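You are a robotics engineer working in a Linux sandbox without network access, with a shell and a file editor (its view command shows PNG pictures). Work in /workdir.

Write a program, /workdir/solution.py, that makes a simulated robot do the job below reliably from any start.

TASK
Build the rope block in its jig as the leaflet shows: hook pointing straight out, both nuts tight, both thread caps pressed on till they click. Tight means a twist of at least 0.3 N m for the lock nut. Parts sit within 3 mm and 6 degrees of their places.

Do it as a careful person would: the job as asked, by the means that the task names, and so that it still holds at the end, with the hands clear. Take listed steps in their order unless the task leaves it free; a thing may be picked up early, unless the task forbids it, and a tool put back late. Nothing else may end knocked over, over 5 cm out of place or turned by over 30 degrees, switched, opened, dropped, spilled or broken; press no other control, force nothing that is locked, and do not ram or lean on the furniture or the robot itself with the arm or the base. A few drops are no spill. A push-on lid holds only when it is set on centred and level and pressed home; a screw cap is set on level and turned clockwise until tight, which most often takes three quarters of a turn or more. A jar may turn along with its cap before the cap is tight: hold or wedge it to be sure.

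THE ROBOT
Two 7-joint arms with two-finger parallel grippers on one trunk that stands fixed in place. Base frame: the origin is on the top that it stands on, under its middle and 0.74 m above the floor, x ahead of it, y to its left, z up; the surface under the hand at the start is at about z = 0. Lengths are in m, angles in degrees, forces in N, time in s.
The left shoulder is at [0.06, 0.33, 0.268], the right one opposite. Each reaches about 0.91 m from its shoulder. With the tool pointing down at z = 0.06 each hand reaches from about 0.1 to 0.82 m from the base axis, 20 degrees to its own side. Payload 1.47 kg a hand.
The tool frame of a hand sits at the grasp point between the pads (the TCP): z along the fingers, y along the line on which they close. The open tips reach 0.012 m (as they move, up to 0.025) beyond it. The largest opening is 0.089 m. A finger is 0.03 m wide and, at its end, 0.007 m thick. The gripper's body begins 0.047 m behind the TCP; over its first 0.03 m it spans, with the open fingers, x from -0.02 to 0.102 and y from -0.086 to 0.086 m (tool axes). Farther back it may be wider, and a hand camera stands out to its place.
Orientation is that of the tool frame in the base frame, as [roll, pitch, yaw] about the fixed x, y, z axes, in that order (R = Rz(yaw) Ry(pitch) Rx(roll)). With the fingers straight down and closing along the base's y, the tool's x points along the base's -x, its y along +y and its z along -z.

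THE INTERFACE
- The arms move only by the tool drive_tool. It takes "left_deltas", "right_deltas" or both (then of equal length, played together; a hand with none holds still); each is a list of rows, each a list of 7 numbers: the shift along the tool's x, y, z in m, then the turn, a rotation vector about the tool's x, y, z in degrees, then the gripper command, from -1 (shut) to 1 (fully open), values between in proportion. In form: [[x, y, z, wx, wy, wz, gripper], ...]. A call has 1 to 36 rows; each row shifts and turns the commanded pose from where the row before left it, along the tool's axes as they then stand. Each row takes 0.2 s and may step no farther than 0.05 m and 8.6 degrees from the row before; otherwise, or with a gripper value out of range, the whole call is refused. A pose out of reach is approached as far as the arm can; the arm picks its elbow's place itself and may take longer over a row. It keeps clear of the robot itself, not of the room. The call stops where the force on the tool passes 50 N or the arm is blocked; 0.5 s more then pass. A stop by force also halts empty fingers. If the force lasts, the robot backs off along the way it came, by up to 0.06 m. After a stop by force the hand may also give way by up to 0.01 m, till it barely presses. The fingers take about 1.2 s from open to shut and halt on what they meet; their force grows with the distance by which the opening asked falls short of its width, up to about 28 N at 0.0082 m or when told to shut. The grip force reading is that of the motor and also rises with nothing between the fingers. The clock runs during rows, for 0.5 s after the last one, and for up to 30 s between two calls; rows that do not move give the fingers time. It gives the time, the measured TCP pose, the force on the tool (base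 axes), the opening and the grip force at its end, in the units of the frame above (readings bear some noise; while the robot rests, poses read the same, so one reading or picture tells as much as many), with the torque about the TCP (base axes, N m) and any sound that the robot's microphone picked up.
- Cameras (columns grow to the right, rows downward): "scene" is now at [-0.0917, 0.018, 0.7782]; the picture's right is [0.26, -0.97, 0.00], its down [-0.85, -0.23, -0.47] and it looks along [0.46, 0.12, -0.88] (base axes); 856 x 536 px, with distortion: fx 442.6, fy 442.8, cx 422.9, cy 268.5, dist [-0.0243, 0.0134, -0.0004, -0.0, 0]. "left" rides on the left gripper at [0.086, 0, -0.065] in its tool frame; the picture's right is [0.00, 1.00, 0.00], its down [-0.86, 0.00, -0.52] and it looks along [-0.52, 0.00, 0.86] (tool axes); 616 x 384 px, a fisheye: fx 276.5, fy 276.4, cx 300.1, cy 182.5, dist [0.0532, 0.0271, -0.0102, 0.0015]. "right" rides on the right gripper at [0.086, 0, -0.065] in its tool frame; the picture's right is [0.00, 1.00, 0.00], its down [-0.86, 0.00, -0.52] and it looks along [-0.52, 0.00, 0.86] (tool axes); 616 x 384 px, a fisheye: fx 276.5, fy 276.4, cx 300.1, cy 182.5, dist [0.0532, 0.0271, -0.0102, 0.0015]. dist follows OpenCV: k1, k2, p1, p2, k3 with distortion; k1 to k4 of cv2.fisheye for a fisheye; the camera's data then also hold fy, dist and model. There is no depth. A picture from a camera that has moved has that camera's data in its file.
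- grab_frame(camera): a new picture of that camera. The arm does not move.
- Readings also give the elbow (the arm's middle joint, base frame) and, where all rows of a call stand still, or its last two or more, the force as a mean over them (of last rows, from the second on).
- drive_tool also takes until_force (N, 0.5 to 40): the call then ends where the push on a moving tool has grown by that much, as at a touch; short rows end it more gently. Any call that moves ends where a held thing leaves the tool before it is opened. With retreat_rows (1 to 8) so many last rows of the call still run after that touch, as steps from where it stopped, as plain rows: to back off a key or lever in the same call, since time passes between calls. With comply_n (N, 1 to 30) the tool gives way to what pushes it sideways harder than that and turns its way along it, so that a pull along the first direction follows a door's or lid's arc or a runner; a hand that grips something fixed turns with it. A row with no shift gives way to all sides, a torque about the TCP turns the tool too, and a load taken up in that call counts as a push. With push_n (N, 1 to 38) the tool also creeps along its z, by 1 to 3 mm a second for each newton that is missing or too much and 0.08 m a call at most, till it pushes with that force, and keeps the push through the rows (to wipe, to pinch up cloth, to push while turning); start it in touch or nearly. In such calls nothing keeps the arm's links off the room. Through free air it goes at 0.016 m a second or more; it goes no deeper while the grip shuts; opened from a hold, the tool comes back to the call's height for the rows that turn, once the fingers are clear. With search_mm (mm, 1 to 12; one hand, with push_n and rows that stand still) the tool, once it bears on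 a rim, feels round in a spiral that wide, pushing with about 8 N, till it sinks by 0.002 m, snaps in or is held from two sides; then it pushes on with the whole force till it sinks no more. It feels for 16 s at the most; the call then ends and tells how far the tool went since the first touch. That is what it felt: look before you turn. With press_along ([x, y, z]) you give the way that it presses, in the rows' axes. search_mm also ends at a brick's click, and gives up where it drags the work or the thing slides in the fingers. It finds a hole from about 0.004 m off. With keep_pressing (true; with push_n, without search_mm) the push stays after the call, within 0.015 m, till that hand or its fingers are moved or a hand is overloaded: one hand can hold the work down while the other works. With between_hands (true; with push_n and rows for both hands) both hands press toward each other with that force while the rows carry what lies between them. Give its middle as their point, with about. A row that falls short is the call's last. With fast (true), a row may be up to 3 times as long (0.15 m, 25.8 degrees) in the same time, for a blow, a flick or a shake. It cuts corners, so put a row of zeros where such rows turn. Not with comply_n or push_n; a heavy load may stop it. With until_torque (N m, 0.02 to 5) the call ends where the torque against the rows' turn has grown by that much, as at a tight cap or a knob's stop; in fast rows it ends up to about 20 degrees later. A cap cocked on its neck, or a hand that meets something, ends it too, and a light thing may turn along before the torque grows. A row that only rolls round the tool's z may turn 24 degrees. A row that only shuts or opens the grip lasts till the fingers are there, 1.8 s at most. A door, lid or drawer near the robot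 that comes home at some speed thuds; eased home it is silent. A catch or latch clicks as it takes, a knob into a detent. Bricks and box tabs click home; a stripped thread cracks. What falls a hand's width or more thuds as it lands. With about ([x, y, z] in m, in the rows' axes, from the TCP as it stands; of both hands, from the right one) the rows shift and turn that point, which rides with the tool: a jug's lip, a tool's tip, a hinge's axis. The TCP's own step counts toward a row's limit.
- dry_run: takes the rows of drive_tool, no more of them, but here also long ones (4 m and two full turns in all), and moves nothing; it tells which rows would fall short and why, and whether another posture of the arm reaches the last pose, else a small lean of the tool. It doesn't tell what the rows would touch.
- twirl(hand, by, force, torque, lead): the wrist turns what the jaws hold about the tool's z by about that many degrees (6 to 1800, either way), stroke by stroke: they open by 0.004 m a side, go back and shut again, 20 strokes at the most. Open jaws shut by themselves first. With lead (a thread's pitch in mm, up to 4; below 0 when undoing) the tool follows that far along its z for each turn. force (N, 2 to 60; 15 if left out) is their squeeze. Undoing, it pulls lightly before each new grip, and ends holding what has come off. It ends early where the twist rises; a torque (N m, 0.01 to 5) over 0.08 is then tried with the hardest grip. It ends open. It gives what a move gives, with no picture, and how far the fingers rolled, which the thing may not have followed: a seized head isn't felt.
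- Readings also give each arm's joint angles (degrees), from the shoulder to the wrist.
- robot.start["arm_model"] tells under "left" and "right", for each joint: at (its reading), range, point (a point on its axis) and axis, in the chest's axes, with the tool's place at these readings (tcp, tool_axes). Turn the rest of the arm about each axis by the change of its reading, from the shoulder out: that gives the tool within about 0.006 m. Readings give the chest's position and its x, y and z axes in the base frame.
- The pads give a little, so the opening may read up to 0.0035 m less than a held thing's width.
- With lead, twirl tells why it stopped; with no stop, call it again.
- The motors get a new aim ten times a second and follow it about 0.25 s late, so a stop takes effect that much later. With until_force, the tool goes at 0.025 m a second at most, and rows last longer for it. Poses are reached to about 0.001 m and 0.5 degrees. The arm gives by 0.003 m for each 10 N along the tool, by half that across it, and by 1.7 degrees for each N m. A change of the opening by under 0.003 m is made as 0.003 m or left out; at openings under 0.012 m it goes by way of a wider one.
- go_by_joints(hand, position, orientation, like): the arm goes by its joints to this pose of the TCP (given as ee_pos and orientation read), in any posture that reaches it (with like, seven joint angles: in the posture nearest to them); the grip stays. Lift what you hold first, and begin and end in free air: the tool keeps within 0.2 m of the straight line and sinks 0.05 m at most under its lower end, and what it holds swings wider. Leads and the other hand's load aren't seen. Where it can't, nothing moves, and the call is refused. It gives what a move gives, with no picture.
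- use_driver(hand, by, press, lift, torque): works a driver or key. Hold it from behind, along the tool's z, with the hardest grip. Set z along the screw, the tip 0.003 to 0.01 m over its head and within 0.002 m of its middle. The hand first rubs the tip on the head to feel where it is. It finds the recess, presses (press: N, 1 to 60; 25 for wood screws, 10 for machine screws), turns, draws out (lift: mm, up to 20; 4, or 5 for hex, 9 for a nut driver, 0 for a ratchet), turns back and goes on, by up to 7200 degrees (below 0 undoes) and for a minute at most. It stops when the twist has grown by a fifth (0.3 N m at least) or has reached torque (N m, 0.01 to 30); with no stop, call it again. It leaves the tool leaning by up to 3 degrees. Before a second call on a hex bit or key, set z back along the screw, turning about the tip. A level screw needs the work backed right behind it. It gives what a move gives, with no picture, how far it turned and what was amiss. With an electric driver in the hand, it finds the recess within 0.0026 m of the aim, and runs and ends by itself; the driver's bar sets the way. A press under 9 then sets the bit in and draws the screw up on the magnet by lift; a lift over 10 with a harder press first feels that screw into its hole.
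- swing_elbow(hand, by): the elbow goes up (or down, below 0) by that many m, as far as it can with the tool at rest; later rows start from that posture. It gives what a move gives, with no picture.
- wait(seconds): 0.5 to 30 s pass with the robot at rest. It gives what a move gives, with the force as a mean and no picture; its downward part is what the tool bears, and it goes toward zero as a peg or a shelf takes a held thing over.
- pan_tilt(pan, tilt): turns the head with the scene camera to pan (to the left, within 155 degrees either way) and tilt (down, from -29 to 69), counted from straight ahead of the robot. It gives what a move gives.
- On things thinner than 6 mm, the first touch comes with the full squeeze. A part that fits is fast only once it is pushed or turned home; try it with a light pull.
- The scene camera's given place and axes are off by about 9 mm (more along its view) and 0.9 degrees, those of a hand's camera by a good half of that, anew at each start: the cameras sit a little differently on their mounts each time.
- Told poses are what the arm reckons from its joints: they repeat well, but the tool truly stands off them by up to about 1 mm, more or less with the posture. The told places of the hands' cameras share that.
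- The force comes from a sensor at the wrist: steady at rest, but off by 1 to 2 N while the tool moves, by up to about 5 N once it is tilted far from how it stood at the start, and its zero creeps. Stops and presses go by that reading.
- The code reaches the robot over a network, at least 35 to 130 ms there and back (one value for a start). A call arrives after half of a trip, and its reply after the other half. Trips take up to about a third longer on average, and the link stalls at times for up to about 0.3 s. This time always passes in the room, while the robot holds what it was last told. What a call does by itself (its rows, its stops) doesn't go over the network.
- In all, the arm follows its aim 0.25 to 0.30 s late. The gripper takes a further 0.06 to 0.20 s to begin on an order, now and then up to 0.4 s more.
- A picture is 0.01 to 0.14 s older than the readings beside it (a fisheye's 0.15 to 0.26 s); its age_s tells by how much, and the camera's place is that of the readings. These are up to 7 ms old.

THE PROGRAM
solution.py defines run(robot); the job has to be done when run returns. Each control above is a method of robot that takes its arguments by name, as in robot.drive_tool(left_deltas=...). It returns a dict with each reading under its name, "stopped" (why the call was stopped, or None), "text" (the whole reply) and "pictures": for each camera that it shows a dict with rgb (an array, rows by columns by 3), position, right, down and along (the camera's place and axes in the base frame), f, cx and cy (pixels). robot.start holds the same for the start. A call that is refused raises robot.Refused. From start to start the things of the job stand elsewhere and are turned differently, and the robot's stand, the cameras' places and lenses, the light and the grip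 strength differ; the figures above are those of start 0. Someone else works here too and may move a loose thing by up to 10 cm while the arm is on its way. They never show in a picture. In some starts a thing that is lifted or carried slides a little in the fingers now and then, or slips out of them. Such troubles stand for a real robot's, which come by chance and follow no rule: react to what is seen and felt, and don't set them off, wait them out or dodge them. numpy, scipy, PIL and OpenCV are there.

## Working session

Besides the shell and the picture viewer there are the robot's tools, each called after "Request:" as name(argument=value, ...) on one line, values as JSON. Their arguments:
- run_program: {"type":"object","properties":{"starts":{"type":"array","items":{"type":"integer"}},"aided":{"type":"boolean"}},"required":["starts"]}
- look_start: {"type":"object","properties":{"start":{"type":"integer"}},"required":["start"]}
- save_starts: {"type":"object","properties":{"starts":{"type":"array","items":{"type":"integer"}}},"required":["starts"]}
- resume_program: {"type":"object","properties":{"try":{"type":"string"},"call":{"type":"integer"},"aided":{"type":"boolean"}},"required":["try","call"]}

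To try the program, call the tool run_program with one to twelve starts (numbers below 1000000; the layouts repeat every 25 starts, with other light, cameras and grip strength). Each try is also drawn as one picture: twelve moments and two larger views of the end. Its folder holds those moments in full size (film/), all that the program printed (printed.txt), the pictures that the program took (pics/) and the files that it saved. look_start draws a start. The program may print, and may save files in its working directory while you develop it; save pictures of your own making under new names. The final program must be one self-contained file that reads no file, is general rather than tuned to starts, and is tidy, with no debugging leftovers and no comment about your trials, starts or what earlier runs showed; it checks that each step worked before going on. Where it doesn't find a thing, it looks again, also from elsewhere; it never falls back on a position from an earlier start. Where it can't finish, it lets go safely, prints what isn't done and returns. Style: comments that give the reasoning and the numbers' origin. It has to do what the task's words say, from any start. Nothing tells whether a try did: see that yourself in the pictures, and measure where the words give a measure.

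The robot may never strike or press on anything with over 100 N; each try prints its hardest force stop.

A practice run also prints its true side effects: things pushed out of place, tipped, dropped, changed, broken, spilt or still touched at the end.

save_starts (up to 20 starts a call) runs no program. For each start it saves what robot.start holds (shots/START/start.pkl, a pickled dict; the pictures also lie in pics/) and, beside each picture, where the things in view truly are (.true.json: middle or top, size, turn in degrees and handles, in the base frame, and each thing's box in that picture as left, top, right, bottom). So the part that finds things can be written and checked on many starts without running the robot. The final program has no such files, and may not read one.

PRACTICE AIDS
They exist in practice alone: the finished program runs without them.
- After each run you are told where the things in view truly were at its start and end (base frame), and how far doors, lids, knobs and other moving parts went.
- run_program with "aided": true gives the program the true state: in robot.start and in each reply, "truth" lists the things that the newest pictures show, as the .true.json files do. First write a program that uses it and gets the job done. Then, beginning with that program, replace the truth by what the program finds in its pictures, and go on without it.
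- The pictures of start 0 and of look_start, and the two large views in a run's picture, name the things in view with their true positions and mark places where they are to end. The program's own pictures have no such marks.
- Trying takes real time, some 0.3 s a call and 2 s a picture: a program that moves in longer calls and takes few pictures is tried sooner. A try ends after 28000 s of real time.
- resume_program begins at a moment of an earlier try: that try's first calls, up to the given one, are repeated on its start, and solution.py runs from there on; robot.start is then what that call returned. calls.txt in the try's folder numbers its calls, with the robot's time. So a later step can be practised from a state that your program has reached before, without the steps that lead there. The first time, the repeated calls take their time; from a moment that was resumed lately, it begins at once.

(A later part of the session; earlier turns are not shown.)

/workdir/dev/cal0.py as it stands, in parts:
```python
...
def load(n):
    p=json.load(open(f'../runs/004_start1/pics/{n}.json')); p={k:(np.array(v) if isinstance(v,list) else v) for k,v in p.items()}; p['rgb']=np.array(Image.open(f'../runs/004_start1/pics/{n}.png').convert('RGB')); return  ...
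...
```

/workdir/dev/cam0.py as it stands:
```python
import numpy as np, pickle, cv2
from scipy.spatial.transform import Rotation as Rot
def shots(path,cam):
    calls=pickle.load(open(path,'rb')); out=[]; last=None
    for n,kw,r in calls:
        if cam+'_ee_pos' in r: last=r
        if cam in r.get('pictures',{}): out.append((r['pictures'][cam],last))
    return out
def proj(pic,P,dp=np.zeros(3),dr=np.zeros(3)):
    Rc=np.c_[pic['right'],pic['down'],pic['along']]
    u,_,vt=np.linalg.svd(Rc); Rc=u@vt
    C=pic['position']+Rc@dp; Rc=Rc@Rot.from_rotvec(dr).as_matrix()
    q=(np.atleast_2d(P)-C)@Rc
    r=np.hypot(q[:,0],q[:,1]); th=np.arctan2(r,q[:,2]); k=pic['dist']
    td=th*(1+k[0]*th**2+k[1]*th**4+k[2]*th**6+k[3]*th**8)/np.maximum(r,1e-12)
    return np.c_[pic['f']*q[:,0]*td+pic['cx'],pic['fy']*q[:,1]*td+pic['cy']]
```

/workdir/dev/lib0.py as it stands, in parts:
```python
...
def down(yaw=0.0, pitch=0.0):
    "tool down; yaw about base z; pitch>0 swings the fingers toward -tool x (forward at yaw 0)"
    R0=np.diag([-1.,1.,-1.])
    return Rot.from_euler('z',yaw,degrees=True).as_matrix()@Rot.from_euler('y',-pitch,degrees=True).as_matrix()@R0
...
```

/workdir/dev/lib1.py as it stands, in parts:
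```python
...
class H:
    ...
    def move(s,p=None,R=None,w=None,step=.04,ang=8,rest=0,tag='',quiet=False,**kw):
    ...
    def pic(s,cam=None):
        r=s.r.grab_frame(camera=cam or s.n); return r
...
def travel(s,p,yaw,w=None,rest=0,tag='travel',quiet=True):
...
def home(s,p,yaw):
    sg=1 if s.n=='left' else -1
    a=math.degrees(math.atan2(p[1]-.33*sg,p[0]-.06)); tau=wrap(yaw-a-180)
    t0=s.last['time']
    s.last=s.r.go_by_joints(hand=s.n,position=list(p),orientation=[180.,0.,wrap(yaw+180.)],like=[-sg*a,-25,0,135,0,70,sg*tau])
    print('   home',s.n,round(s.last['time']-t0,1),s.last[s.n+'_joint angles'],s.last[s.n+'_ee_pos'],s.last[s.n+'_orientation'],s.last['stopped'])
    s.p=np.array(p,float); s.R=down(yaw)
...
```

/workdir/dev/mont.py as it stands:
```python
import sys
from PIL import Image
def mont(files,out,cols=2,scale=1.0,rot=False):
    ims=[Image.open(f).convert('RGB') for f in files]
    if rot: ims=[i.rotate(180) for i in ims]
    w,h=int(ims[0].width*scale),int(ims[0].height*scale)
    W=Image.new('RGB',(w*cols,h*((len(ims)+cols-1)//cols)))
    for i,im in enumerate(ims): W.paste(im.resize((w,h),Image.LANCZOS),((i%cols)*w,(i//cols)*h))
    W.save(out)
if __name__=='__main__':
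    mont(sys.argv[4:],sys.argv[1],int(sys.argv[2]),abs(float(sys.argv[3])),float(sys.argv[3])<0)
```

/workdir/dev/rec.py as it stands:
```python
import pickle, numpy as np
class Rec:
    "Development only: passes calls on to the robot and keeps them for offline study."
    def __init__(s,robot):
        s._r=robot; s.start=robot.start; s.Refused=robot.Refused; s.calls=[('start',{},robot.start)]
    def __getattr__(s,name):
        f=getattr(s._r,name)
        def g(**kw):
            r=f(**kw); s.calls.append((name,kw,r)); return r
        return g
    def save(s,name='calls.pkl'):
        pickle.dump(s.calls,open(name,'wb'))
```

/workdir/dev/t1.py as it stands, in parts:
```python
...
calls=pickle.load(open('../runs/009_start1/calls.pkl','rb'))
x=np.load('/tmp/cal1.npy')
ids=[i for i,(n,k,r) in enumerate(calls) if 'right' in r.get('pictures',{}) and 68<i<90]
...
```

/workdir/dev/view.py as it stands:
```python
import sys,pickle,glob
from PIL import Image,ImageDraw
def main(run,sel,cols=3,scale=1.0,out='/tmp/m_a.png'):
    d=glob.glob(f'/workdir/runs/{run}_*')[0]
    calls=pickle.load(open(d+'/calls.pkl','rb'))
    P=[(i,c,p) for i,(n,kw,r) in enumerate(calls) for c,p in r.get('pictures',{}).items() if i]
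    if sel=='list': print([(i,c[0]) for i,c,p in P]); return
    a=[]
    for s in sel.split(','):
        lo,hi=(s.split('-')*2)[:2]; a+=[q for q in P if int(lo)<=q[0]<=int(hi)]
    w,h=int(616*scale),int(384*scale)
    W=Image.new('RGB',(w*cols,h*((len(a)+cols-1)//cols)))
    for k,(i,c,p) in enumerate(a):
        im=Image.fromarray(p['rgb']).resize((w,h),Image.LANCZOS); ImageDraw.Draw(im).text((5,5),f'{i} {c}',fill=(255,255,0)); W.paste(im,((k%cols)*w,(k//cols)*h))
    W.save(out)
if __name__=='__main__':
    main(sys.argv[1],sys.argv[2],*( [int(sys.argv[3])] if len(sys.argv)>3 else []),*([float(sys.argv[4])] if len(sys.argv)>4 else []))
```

```bash
cd /workdir; python3 dev/mont.py /tmp/m_a.png 4 0.62 $(for s in 25 26 27 34 41 53 104 1005 2006 30007 400008 500010; do echo shots/$s/pics/000_right.png shots/$s/pics/000_left.png; done); python3 - <<'EOF'
import json,pickle
for a,b in ((25,0),(26,1),(27,2),(1005,5)):
    for s in (a,b):
        r=pickle.load(open(f'/workdir/shots/{s}/start.pkl','rb'))
        T=json.load(open(f'/workdir/shots/{s}/pics/000_scene.true.json'))
        T=T if isinstance(T,list) else T.get('things',T)
        print(s,r['right_ee_pos'],r['left_ee_pos'],[(t['name'][:6],t['centre'][:2]) for t in T[:4]])
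EOF
```

```text
25 [0.4629, 0.0169, 0.3584] [0.3319, 0.5148, 0.3663] [('rope s', [0.333, 0.475]), ('rope s', [0.123, 0.129]), ('rope s', [0.225, 0.297]), ('divide', [0.2, -0.173])]
0 [0.3897, 0.0385, 0.3004] [0.3971, 0.4412, 0.3315] [('rope s', [0.333, 0.475]), ('rope s', [0.123, 0.129]), ('rope s', [0.225, 0.297]), ('divide', [0.2, -0.173])]
26 [0.4189, -0.1964, 0.3099] [0.3659, 0.1387, 0.3155] [('rope s', [0.286, 0.375]), ('rope s', [0.325, 0.228]), ('rope s', [0.235, 0.108]), ('divide', [0.25, -0.323])]
1 [0.4447, -0.1282, 0.292] [0.4173, 0.1987, 0.3137] [('rope s', [0.286, 0.375]), ('rope s', [0.325, 0.227]), ('rope s', [0.235, 0.108]), ('divide', [0.25, -0.323])]
27 [0.44, -0.1456, 0.2858] [0.3691, 0.1309, 0.3423] [('rope s', [0.643, -0.2]), ('rope s', [0.828, -0.218]), ('rope s', [0.833, 0.028]), ('divide', [0.277, 0.05])]
2 [0.3747, -0.1147, 0.3176] [0.4268, 0.1783, 0.3022] [('rope s', [0.643, -0.2]), ('rope s', [0.828, -0.218]), ('rope s', [0.833, 0.028]), ('divide', [0.277, 0.05])]
1005 [0.3878, -0.2518, 0.3516] [0.3748, 0.1121, 0.3375] [('rope s', [0.151, 0.175]), ('rope s', [0.359, 0.033]), ('rope s', [0.063, 0.218]), ('divide', [0.2, -0.323])]
5 [0.3925, -0.2453, 0.3111] [0.3886, 0.0485, 0.3296] [('rope s', [0.151, 0.175]), ('rope s', [0.359, 0.033]), ('rope s', [0.063, 0.218]), ('divide', [0.2, -0.323])]
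```

View /tmp/m_a.png

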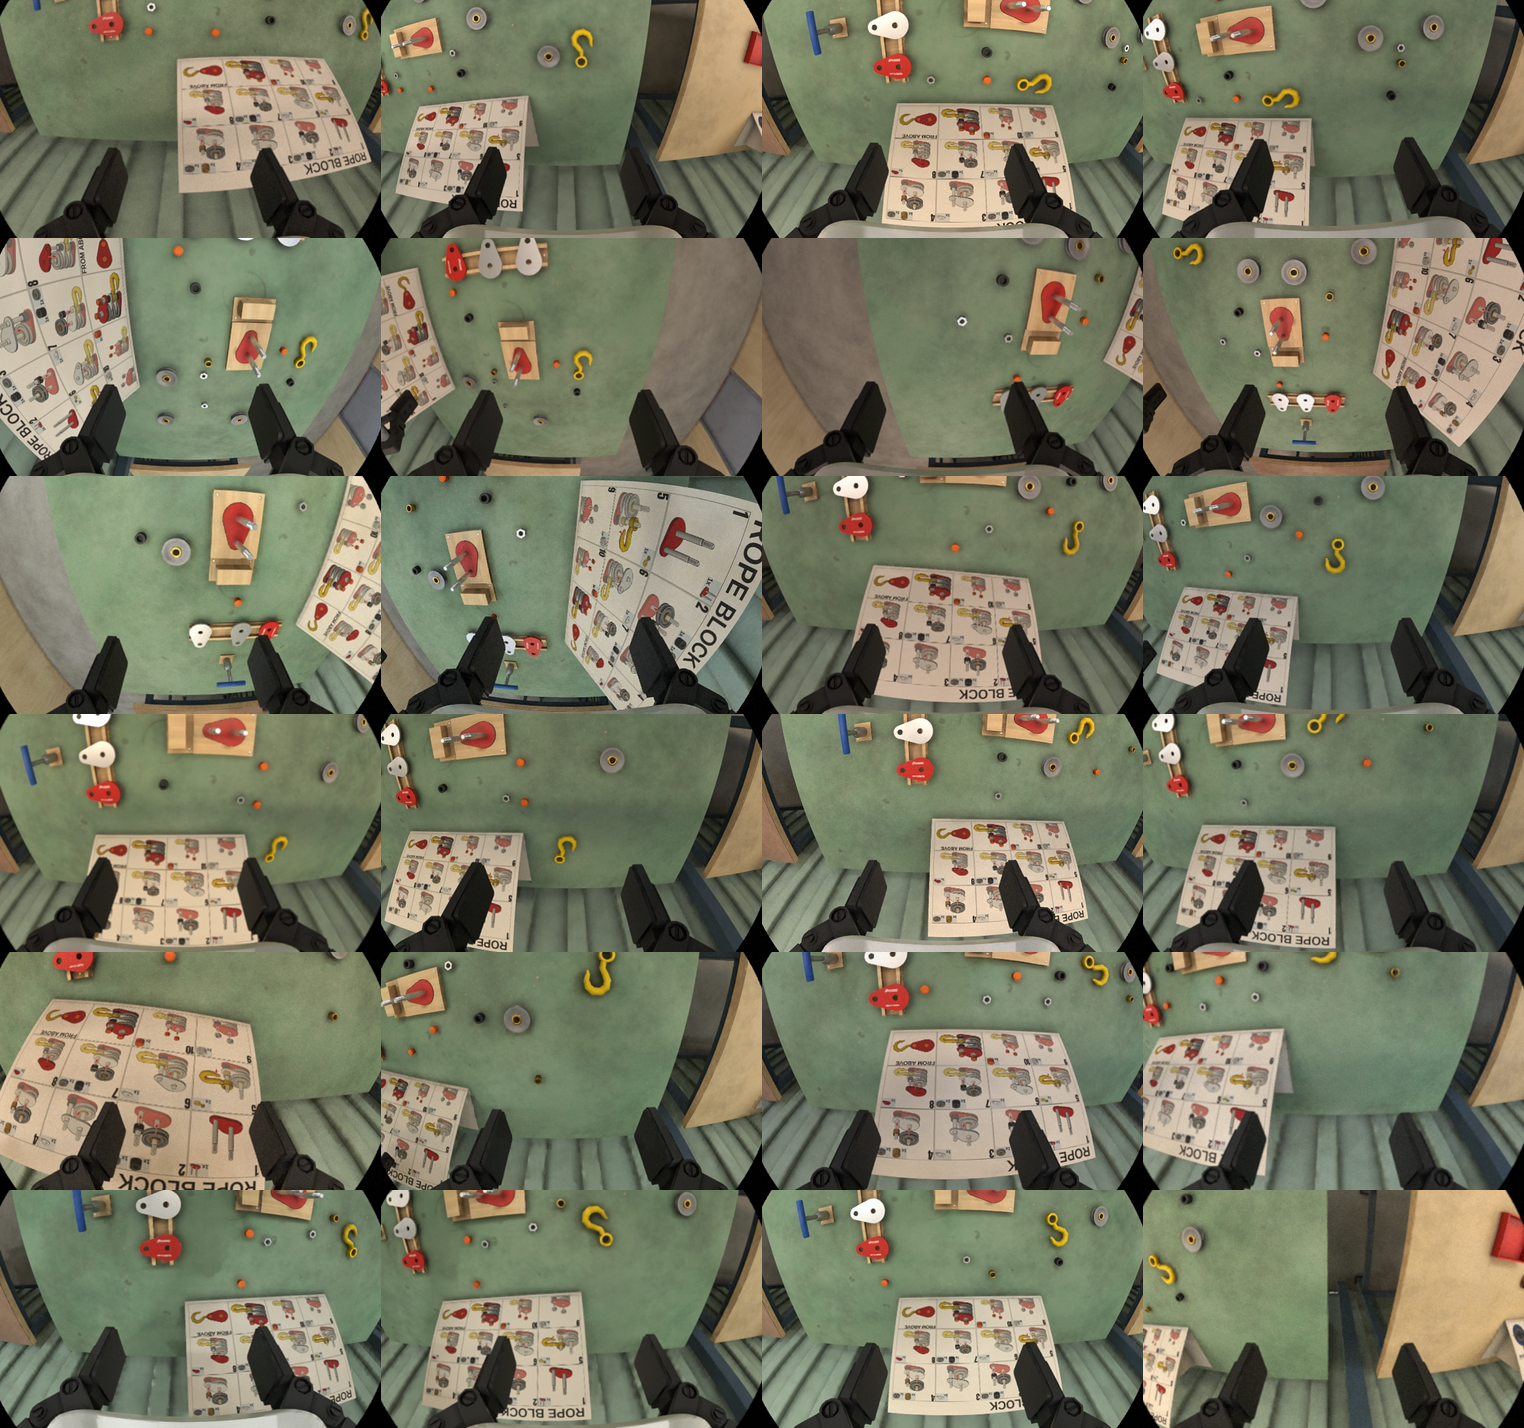

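```bash
cd /workdir/dev; cat > lay.py <<'EOF'
import json,glob,numpy as np
def layout(L):
    out=[]
    for d in sorted(glob.glob('/workdir/shots/*'),key=lambda d:int(d.split('/')[-1])):
        if int(d.split('/')[-1])%25!=L: continue
        for c in ('scene','left','right'):
            T=json.load(open(f'{d}/pics/000_{c}.true.json')); T=T if isinstance(T,list) else T.get('things',T)
            for t in T:
                if not any(o['name']==t['name'] and np.hypot(*np.subtract(o['centre'][:2],t['centre'][:2]))<.012 for o in out): out.append(t)
    return out
if __name__=='__main__':
    import cv2
    S=300; W=np.full((5*300,5*380,3),255,np.uint8)
    col={'rope s':(120,120,120),'black ':(0,0,0),'brass ':(0,120,160),'lock n':(255,0,0),'thread':(0,120,255),'liftin':(0,220,220)}
    for L in range(25):
        ox,oy=L%5*380+190,L//5*300+285
        px=lambda p:(int(ox-p[1]*S),int(oy-p[0]*S))
        T=layout(L); cv2.putText(W,f'{L} ({len(T)})',(ox-185,oy-265),0,.6,(0,0,0))
        for y,r in ((.33,.05),(-.33,.05),(0,.04)): cv2.circle(W,px((.06 if y else 0,y)),int(r*S),(200,200,200),2)
        for t in T:
            n=t['name'][:6];c=np.array(t['centre'][:2]);a=np.radians(t['yaw']);u=np.array([np.cos(a),np.sin(a)]);v=np.array([-u[1],u[0]])
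            def box(u0,u1,v0,v1,k): cv2.polylines(W,[np.array([px(c+i*u+j*v) for i,j in((u0,v0),(u1,v0),(u1,v1),(u0,v1))])],True,k,1)
            if n=='liftin': box(-.049,.049,-.027,.027,col[n])
            elif n in col: cv2.circle(W,px(c),int(S*(.028 if n=='rope s' else .011)),col[n],-1)
            elif n=='pinned': box(-.067,.111,-.05,.05,(0,0,255))
            elif n in('divide','top ch'): box(-.045,.045,-.029,.029,(0,0,200))
            elif n=='block ': box(-.21,.21,-.0965,.0965,(0,150,0))
            elif n=='blue b': box(-.045,.045,-.02,.02,(255,0,0))
        cv2.rectangle(W,(ox-190,oy-285),(ox+190,oy+15),(0,0,0))
    cv2.imwrite('/tmp/m_a.png',W)
    print([t for t in layout(1) if 'leaf' in t['name'] or 'spanner' in t['name']])
EOF
python3 lay.py
```

```text
[{'name': 'block leaflet', 'centre': [0.627, -0.119, 0.133], 'size': [0.42, 0.193, 0.265], 'yaw': -90.0, 'tilt': 0, 'foot_top_z': [0.0, 0.265], 'box': [417, 57, 633, 210]}]
```

View /tmp/m_a.png

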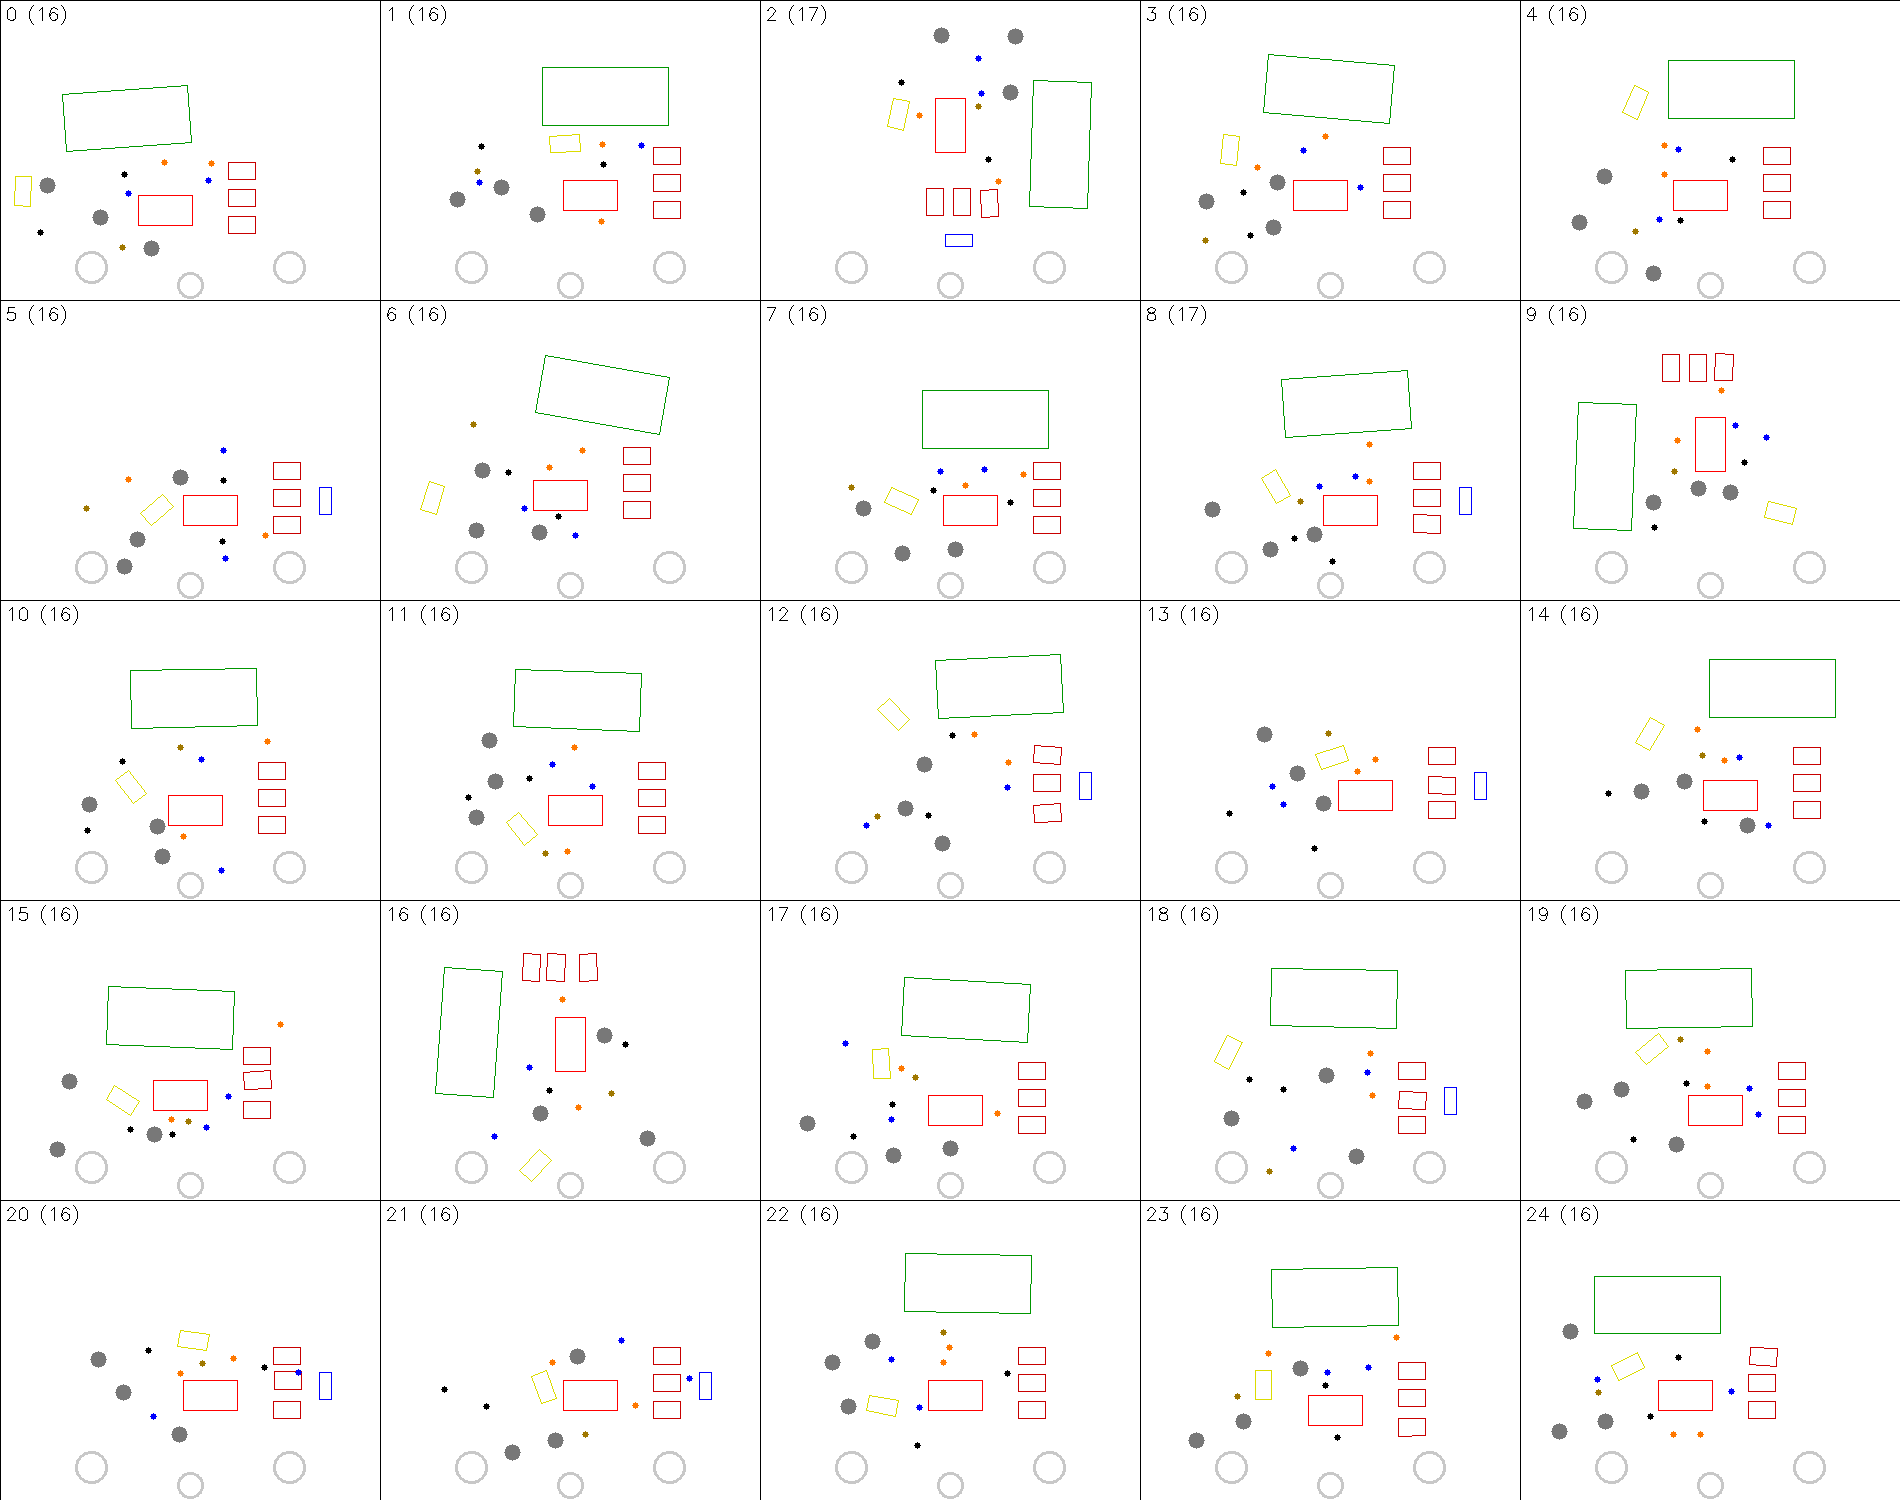

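```bash
cd /workdir; cat > solution.py <<'EOF'
import sys; sys.path.insert(0,'/workdir/dev')
from lib1 import *
from rec import Rec
import pickle
def run(robot):
    robot=Rec(robot)
    try: go(robot)
    finally: robot.save()
def rows_of(h,poses):
    rows=[];pc,Rc=h.p,h.R
    for q,Q in poses:
        rows.append([*map(float,Rc.T@(q-pc)),*map(float,Rot.from_matrix(Rc.T@Q).as_rotvec(degrees=True)),h.g]);pc,Rc=q,Q
    return rows
def go(robot):
    L,R=H(robot,'left'),H(robot,'right')
    L.z(.34,quiet=True);R.z(.34,quiet=True)
    L.home([.36,.33,.33],-90); R.home([.30,-.05,.22],0)
    L.travel([.30,.16,.33],-90,rest=2); L.pic()
    R.travel([.30,-.05,.22],90,rest=2); L.pic()
    R.travel([.30,-.05,.22],180,rest=2,w=.02); L.pic()
    R.home([.30,-.55,.33],-90)
    L.home([.36,.33,.25],90); L.move(w=.04,quiet=True)
    sh=np.array([.06,.33]); out={}
    for az in (-90,-55,45):
      for r in (.11,.125,.145,.17):
        line=''
        for tau in range(-150,151,30):
            ps=[]
            for u in np.linspace(0,1,7)[1:]:
                a=az*u; ps.append((np.r_[sh+.3*np.array([np.cos(np.radians(a)),np.sin(np.radians(a))]),.25-.13*u],down(-90+(tau+90)*u+a+180)))
            e=np.array([np.cos(np.radians(az)),np.sin(np.radians(az))])
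            for u in (.33,.66,1): ps.append((np.r_[sh+(.3+(r-.3)*u)*e,.12],down(tau+az+180)))
            for z in (.075,.03): ps.append((np.r_[sh+r*e,z],down(tau+az+180)))
            d=robot.dry_run(left_deltas=rows_of(L,ps)); t=d.get('left hand would fall short'); out[az,r,tau]=t
            line+=' ok ' if not t else ' '+''.join(c for c in str(t)[:14] if c.isdigit())[:2].ljust(2)+' '
        print(az,r,line)
    pickle.dump(out,open('reach.pkl','wb'))
EOF
```

```text
(no output)
```

Request:
run_program(starts=[12])

```text
start 12: the program ran to its end; ended at 51 s after 145 calls; force stops 0; side effects: none; picture: runs/018_start12/film.png
truly, at the start (base frame, m): rope sheave middle [0.402, 0.085, 0.008], turned 127.0 degrees; rope sheave middle [0.139, 0.026, 0.008], turned -48.0 degrees; rope sheave middle [0.254, 0.149, 0.008], turned -151.0 degrees; divider plate middle [0.239, -0.325, 0.016], turned -86.0 degrees; black spacer middle [0.231, 0.072, 0.008], turned -55.0 degrees; divider plate middle [0.34, -0.323, 0.016], turned -90.0 degrees; black spacer middle [0.498, -0.007, 0.008], turned 176.0 degrees; top cheek plate middle [0.433, -0.326, 0.017], turned -94.0 degrees; brass hook bush middle [0.23, 0.241, 0.008], turned 89.0 degrees; lifting hook middle [0.569, 0.187, 0.008], turned -136.0 degrees; lock nut middle [0.198, 0.28, 0.006], turned -145.0 degrees; thread cap middle [0.409, -0.196, 0.008], turned 45.0 degrees; lock nut middle [0.324, -0.192, 0.006], turned -10.0 degrees; thread cap middle [0.503, -0.083, 0.008], turned -66.0 degrees; blue box spanner middle [0.33, -0.45, 0.054], turned 0.0 degrees; block leaflet middle [0.662, -0.165, 0.133], turned -87.0 degrees
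truly, at the end (base frame, m): rope sheave middle [0.402, 0.085, 0.008], turned 127.0 degrees; rope sheave middle [0.139, 0.026, 0.008], turned -48.0 degrees; rope sheave middle [0.254, 0.149, 0.008], turned -151.0 degrees; divider plate middle [0.239, -0.325, 0.016], turned -86.0 degrees; black spacer middle [0.231, 0.072, 0.008], turned -55.0 degrees; divider plate middle [0.34, -0.323, 0.016], turned -90.0 degrees; black spacer middle [0.498, -0.007, 0.008], turned 176.0 degrees; top cheek plate middle [0.433, -0.326, 0.017], turned -94.0 degrees; brass hook bush middle [0.23, 0.241, 0.008], turned 89.0 degrees; lifting hook middle [0.569, 0.187, 0.008], turned -136.0 degrees; lock nut middle [0.198, 0.28, 0.006], turned -145.0 degrees; thread cap middle [0.409, -0.196, 0.008], turned 45.0 degrees; lock nut middle [0.324, -0.192, 0.006], turned -10.0 degrees; thread cap middle [0.503, -0.083, 0.008], turned -66.0 degrees; blue box spanner middle [0.33, -0.45, 0.054], turned 0.0 degrees; pinned cheek plate middle [0.3, -0.046, 0.051], turned -90.0 degrees
   home left 6.4 [-1.7, -35.1, 1.3, 131.5, 0.6, 83.6, 89.2] [0.36, 0.3299, 0.3303] [179.9, -0.2, 89.8] None
   home right 7.0 [57.7, -19.0, -7.4, 137.4, -3.0, 61.5, -127.9] [0.2995, -0.0497, 0.2198] [-179.8, 0.2, -180.0] None
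   J [7.0, -39.3, 19.7, 131.8, 12.2, 85.8, 111.4]
   J [17.3, -21.8, 29.1, 137.2, 12.0, 62.5, 128.9]
   J [30.9, -19.7, 17.0, 137.3, 6.4, 61.9, 43.7]
   home right 4.4 [-39.2, -30.0, -2.6, 128.1, -1.2, 81.8, -131.0] [0.2997, -0.55, 0.3298] [179.8, 0.0, 89.8] None
   home left 20.8 [1.4, -34.9, -1.3, 144.5, -0.6, 70.4, -89.2] [0.3603, 0.3301, 0.2499] [180.0, -0.2, -89.7] None
-90 0.11  69  91  69  67  91  91  69  91  91  91  91 
-90 0.125  69  10  69  67  10  10  61  10  91  10  91 
-90 0.145  69  10  61  67  10  10  61  10  10  10  91 
-90 0.17  61  11  61  67  11  11  61  11  11  11  10 
-55 0.11  91  91  91  91  91  91  91  91  91  91  91 
-55 0.125  91  10  91  10  10  10  10  10  91  10  91 
-55 0.145  91  10  10  10  10  10  10  10  10  10  91 
-55 0.17  11  11  11  11  11  11  11  11  11  11  10 
45 0.11  91  91  91  91  91  91  91  91  91  91  91 
45 0.125  91  10  91  91  10  10  10  10  91  91  91 
45 0.145  91  10  10  10  10  10  10  10  10  10  91 
45 0.17  11  11  11  11  11  11  11  11  11  11  10
```

```bash
cd /workdir; python3 -c "
import pickle
o=pickle.load(open('runs/018_start12/reach.pkl','rb'))
for k in [(-90,.11,-150),(-90,.11,0),(-90,.125,-120),(-90,.17,-60),(-90,.17,30),(-55,.145,0),(-55,.17,0),(45,.17,0),(45,.125,-150)]: print(k,o[k])
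"; cd dev; python3 view.py 018 5-12 3 1
```

```text
(-90, 0.11, -150) row 6, 9, 10, 11 (row 6: the arm would meet the robot's body; short by 0.006 m and 2.0 degrees; no clear posture reaches the last pose from here; it does with the tool turned by [29.0, -8.0, 0.0] degrees about the base axes)
(-90, 0.11, 0) row 9, 10, 11 (row 9: the arm would meet the robot's body; short by 0.015 m and 0.0 degrees; no clear posture reaches the last pose from here; it does with the tool turned by [11.0, 11.0, 0.0] degrees about the base axes)
(-90, 0.125, -120) row 10, 11 (row 10: joint 2, 4 at its end (1 is at the shoulder); short by 0.042 m and 0.0 degrees; no clear posture reaches the last pose from here; it does with the tool turned by [8.0, 13.0, 0.0] degrees about the base axes)
(-90, 0.17, -60) row 6, 7, 8, 9, 10, 11 (row 6: the arm would meet the robot's body; short by 0.024 m and 3.0 degrees; another posture of the arm reaches the last pose)
(-90, 0.17, 30) row 6, 11 (row 6: the arm would meet the robot's body; short by 0.006 m and 0.0 degrees; another posture of the arm reaches the last pose)
(-55, 0.145, 0) row 10, 11 (row 10: joint 2, 4 at its end (1 is at the shoulder); short by 0.018 m and 0.0 degrees; another posture of the arm reaches the last pose)
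(-55, 0.17, 0) row 11 (row 11: joint 2, 4 at its end (1 is at the shoulder); short by 0.012 m and 0.0 degrees; another posture of the arm reaches the last pose)
(45, 0.17, 0) row 11 (row 11: joint 2, 4 at its end (1 is at the shoulder); short by 0.012 m and 0.0 degrees; another posture of the arm reaches the last pose)
(45, 0.125, -150) row 9, 10, 11 (row 9: the arm would meet the robot's body; short by 0.027 m and 0.0 degrees; no clear posture reaches the last pose from here; it does with the tool turned by [-29.0, 8.0, 0.0] degrees about the base axes)
```

View /tmp/m_a.png

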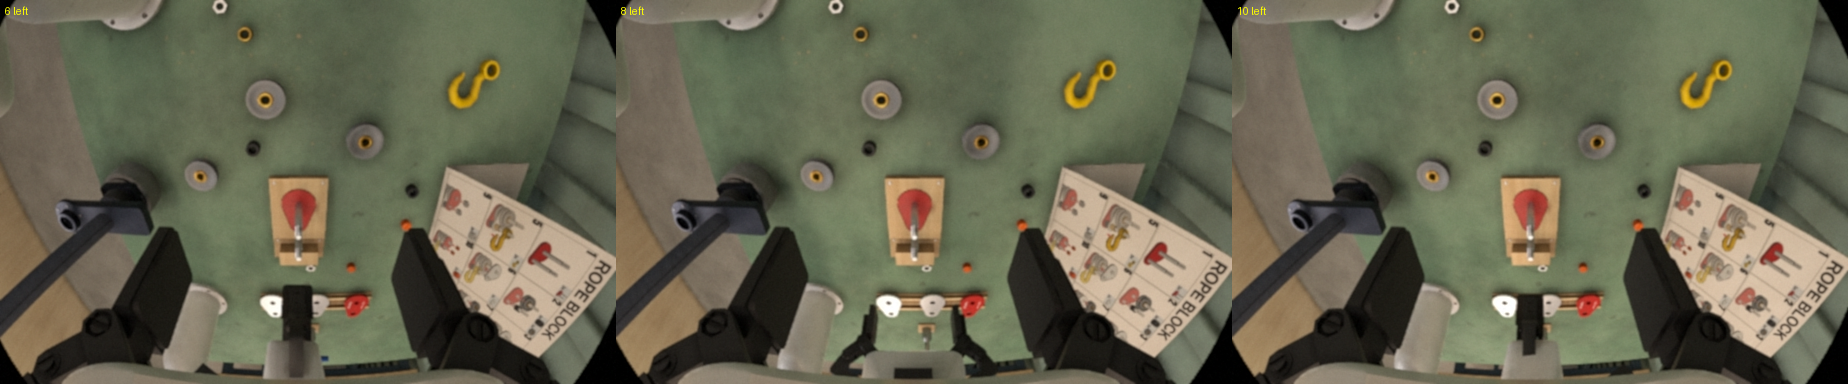

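```bash
cd /workdir; python3 -c "
import pickle
for s in (0,2):
    r=pickle.load(open(f'shots/{s}/start.pkl','rb'))
    for h in ('left','right') if s==0 else ('left',):
        m=r['arm_model'][h]
        print(h,type(m), m if not isinstance(m,dict) else '')
        if isinstance(m,dict):
            for k,v in m.items():
                if k=='joints':
                    for j in v: print('  ',j)
                else: print(k,v)
    print([k for k in r], r['chest position'], r['chest axes'])
"; cd dev; python3 - <<'EOF'
from PIL import Image
a=Image.open('/workdir/runs/018_start12/film.png'); print(a.size)
import glob; print(sorted(glob.glob('/workdir/runs/018_start12/film/*')))
EOF
```

```text
left <class 'dict'> 
at [-32.42, -24.63, 11.26, 123.28, 4.67, 80.93, 157.22]
range [[-175.0, 175.0], [-116.0, 118.0], [-175.0, 175.0], [-3.0, 181.0], [-175.0, 175.0], [-95.0, 178.0], [-175.0, 175.0]]
point [[0.06, 0.33, 0.0], [0.06, 0.33, 0.0], [-0.0431, 0.2645, 0.2664], [0.0019, 0.281, 0.2878], [0.3272, 0.4114, 0.3103], [0.3272, 0.4114, 0.3103], [0.3972, 0.4411, 0.2133]]
axis [[0.0, 0.0, -1.0], [-0.5361, 0.8442, 0.0], [0.3518, 0.2234, -0.909], [-0.3759, 0.9231, 0.0814], [-0.9097, -0.3843, 0.1572], [-0.389, 0.9212, 0.0009], [0.0, -0.001, 1.0]]
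slides [False, False, False, False, False, False, False]
tcp [0.3972, 0.4412, 0.0635]
tool_axes [[-1.0, -0.0019, 0.0], [-0.0019, 1.0, 0.001], [0.0, 0.001, -1.0]]
right <class 'dict'> 
at [44.02, 3.0, 4.3, 101.48, -0.3, 75.54, -131.65]
range [[-175.0, 175.0], [-116.0, 118.0], [-175.0, 175.0], [-3.0, 181.0], [-175.0, 175.0], [-95.0, 178.0], [-175.0, 175.0]]
point [[0.06, -0.33, 0.0], [0.06, -0.33, 0.0], [0.071, -0.3193, 0.2926], [0.1059, -0.2802, 0.2899], [0.3393, -0.018, 0.2793], [0.3393, -0.018, 0.2793], [0.3898, 0.0387, 0.1823]]
axis [[0.0, 0.0, 1.0], [-0.6949, 0.7192, 0.0], [0.0377, 0.0364, 0.9986], [-0.7468, 0.665, 0.0039], [0.6432, 0.7237, -0.25], [-0.7477, 0.6641, -0.0011], [0.0006, -0.0009, -1.0]]
slides [False, False, False, False, False, False, False]
tcp [0.3899, 0.0386, 0.0325]
tool_axes [[-1.0, -0.0006, -0.0006], [-0.0006, 1.0, -0.0009], [0.0006, -0.0009, -1.0]]
['stopped', 'text', 'time', 'left_ee_pos', 'left_orientation', 'left_ft_force', 'left_moment', 'left_grip_width', 'left_gripper_force', 'left_joint angles', 'left_elbow', 'right_ee_pos', 'right_orientation', 'right_ft_force', 'right_moment', 'right_grip_width', 'right_gripper_force', 'right_joint angles', 'right_elbow', 'chest position', 'chest axes', 'head pan, tilt', 'pictures', 'arm_model'] [-0.0001, -0.0, 0.2681] [[1.0, 0.0004, 0.0], [-0.0004, 1.0, 0.0], [0.0, 0.0, 1.0]]
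left <class 'dict'> 
at [64.43, -20.33, -35.77, 120.9, -12.1, 76.1, -146.68]
range [[-175.0, 175.0], [-116.0, 118.0], [-175.0, 175.0], [-3.0, 181.0], [-175.0, 175.0], [-95.0, 178.0], [-175.0, 175.0]]
point [[0.06, 0.33, 0.0], [0.06, 0.33, 0.0], [0.0161, 0.4218, 0.2748], [0.061, 0.399, 0.2896], [0.3629, 0.2199, 0.281], [0.3629, 0.2199, 0.281], [0.4265, 0.1782, 0.1841]]
axis [[0.0, 0.0, -1.0], [0.902, 0.4317, 0.0], [0.1499, -0.3133, -0.9377], [0.4953, 0.8447, -0.203], [-0.8112, 0.5333, 0.2398], [0.5494, 0.8355, 0.0004], [-0.0007, -0.0001, 1.0]]
slides [False, False, False, False, False, False, False]
tcp [0.4266, 0.1782, 0.0343]
tool_axes [[-1.0, 0.0002, -0.0007], [0.0002, 1.0, 0.0001], [0.0007, 0.0001, -1.0]]
['stopped', 'text', 'time', 'left_ee_pos', 'left_orientation', 'left_ft_force', 'left_moment', 'left_grip_width', 'left_gripper_force', 'left_joint angles', 'left_elbow', 'right_ee_pos', 'right_orientation', 'right_ft_force', 'right_moment', 'right_grip_width', 'right_gripper_force', 'right_joint angles', 'right_elbow', 'chest position', 'chest axes', 'pictures', 'arm_model'] [0.0, -0.0002, 0.2681] [[1.0, 0.0, 0.0], [0.0, 1.0, 0.0], [0.0, 0.0, 1.0]]
(1280, 1000)
['/workdir/runs/018_start12/film/00_0s.png', '/workdir/runs/018_start12/film/01_7s.png', '/workdir/runs/018_start12/film/02_7s.png', '/workdir/runs/018_start12/film/03_19s.png', '/workdir/runs/018_start12/film/04_27s.png', '/workdir/runs/018_start12/film/05_34s.png', '/workdir/runs/018_start12/film/06_34s.png', '/workdir/runs/018_start12/film/07_39s.png', '/workdir/runs/018_start12/film/08_44s.png', '/workdir/runs/018_start12/film/09_49s.png', '/workdir/runs/018_start12/film/10_49s.png', '/workdir/runs/018_start12/film/11_51s.png']
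```

View /workdir/runs/018_start12/film.png

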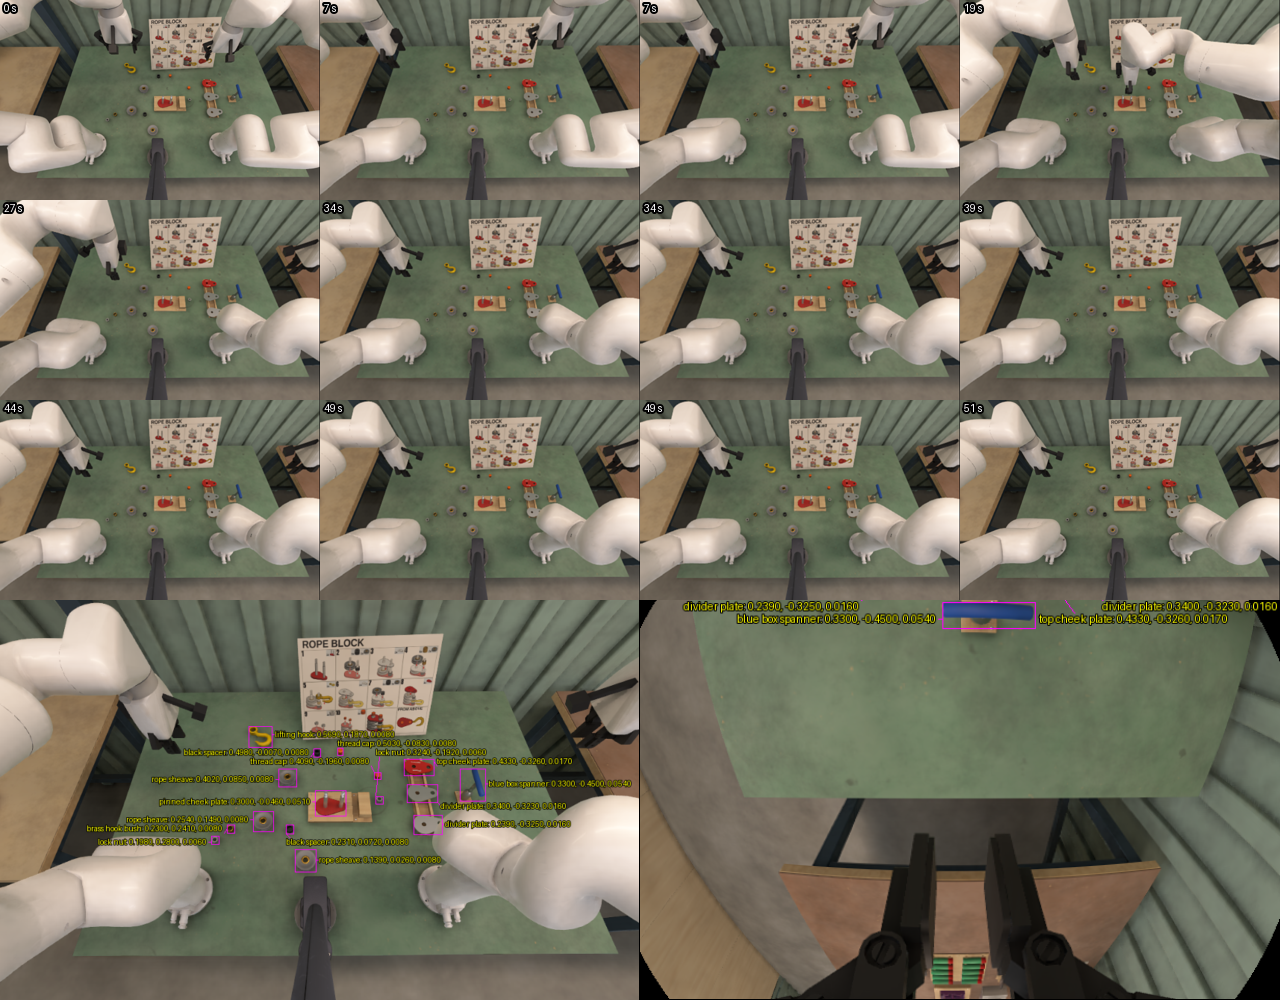

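```bash
cd /workdir/dev; python3 - <<'EOF'
import pickle, numpy as np, cv2
from PIL import Image
from cam0 import *
x=np.load('/tmp/cal1.npy'); print(np.round(x[:3]*1e3,1),np.round(np.degrees(x[3:6]),2))
def prof(run,i,xp=.015):
    c=pickle.load(open(f'../runs/{run}_start1/calls.pkl','rb')); pic=c[i][2]['pictures']['right']
    last=[r for n,k,r in c[:i+1] if 'right_ee_pos' in r][-1]
    p=np.array(last['right_ee_pos']);R=Rot.from_euler('xyz',last['right_orientation'],degrees=True).as_matrix()
    g=np.mgrid[-.06:.035:.00025,-.09:.09:.00025]
    P=np.c_[np.full(g[0].size,xp),g[1].ravel(),g[0].ravel()]@R.T+p
    uv=proj(pic,P,x[:3],x[3:6]).reshape(g[0].shape+(2,)).astype(np.float32)
    im=cv2.remap(pic['rgb'],uv[...,0],uv[...,1],cv2.INTER_CUBIC); im=(255*(im/255.)**.55).astype(np.uint8)
    for v in range(-9,10):
        col=(255,0,255) if v==0 else (0,0,255)
        i=int((v*.01+.06)/.00025); j=int((v*.01+.09)/.00025)
        if 0<=i<im.shape[0]: im[i,::4]=col
        if 0<=j<im.shape[1]: im[::4,j]=col
    cv2.putText(im,str(last['right_grip_width']),(5,20),0,.7,(255,255,0),2)
    return im
A=[prof('010',0),prof('010',17),prof('010',4),prof('012',3)]
Image.fromarray(np.vstack([np.hstack(A[:2]),np.hstack(A[2:])])).save('/tmp/m_a.png')
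EOF
```

```text
[-2.4 -0.9  0.7] [0.14 0.67 0.6 ]
```

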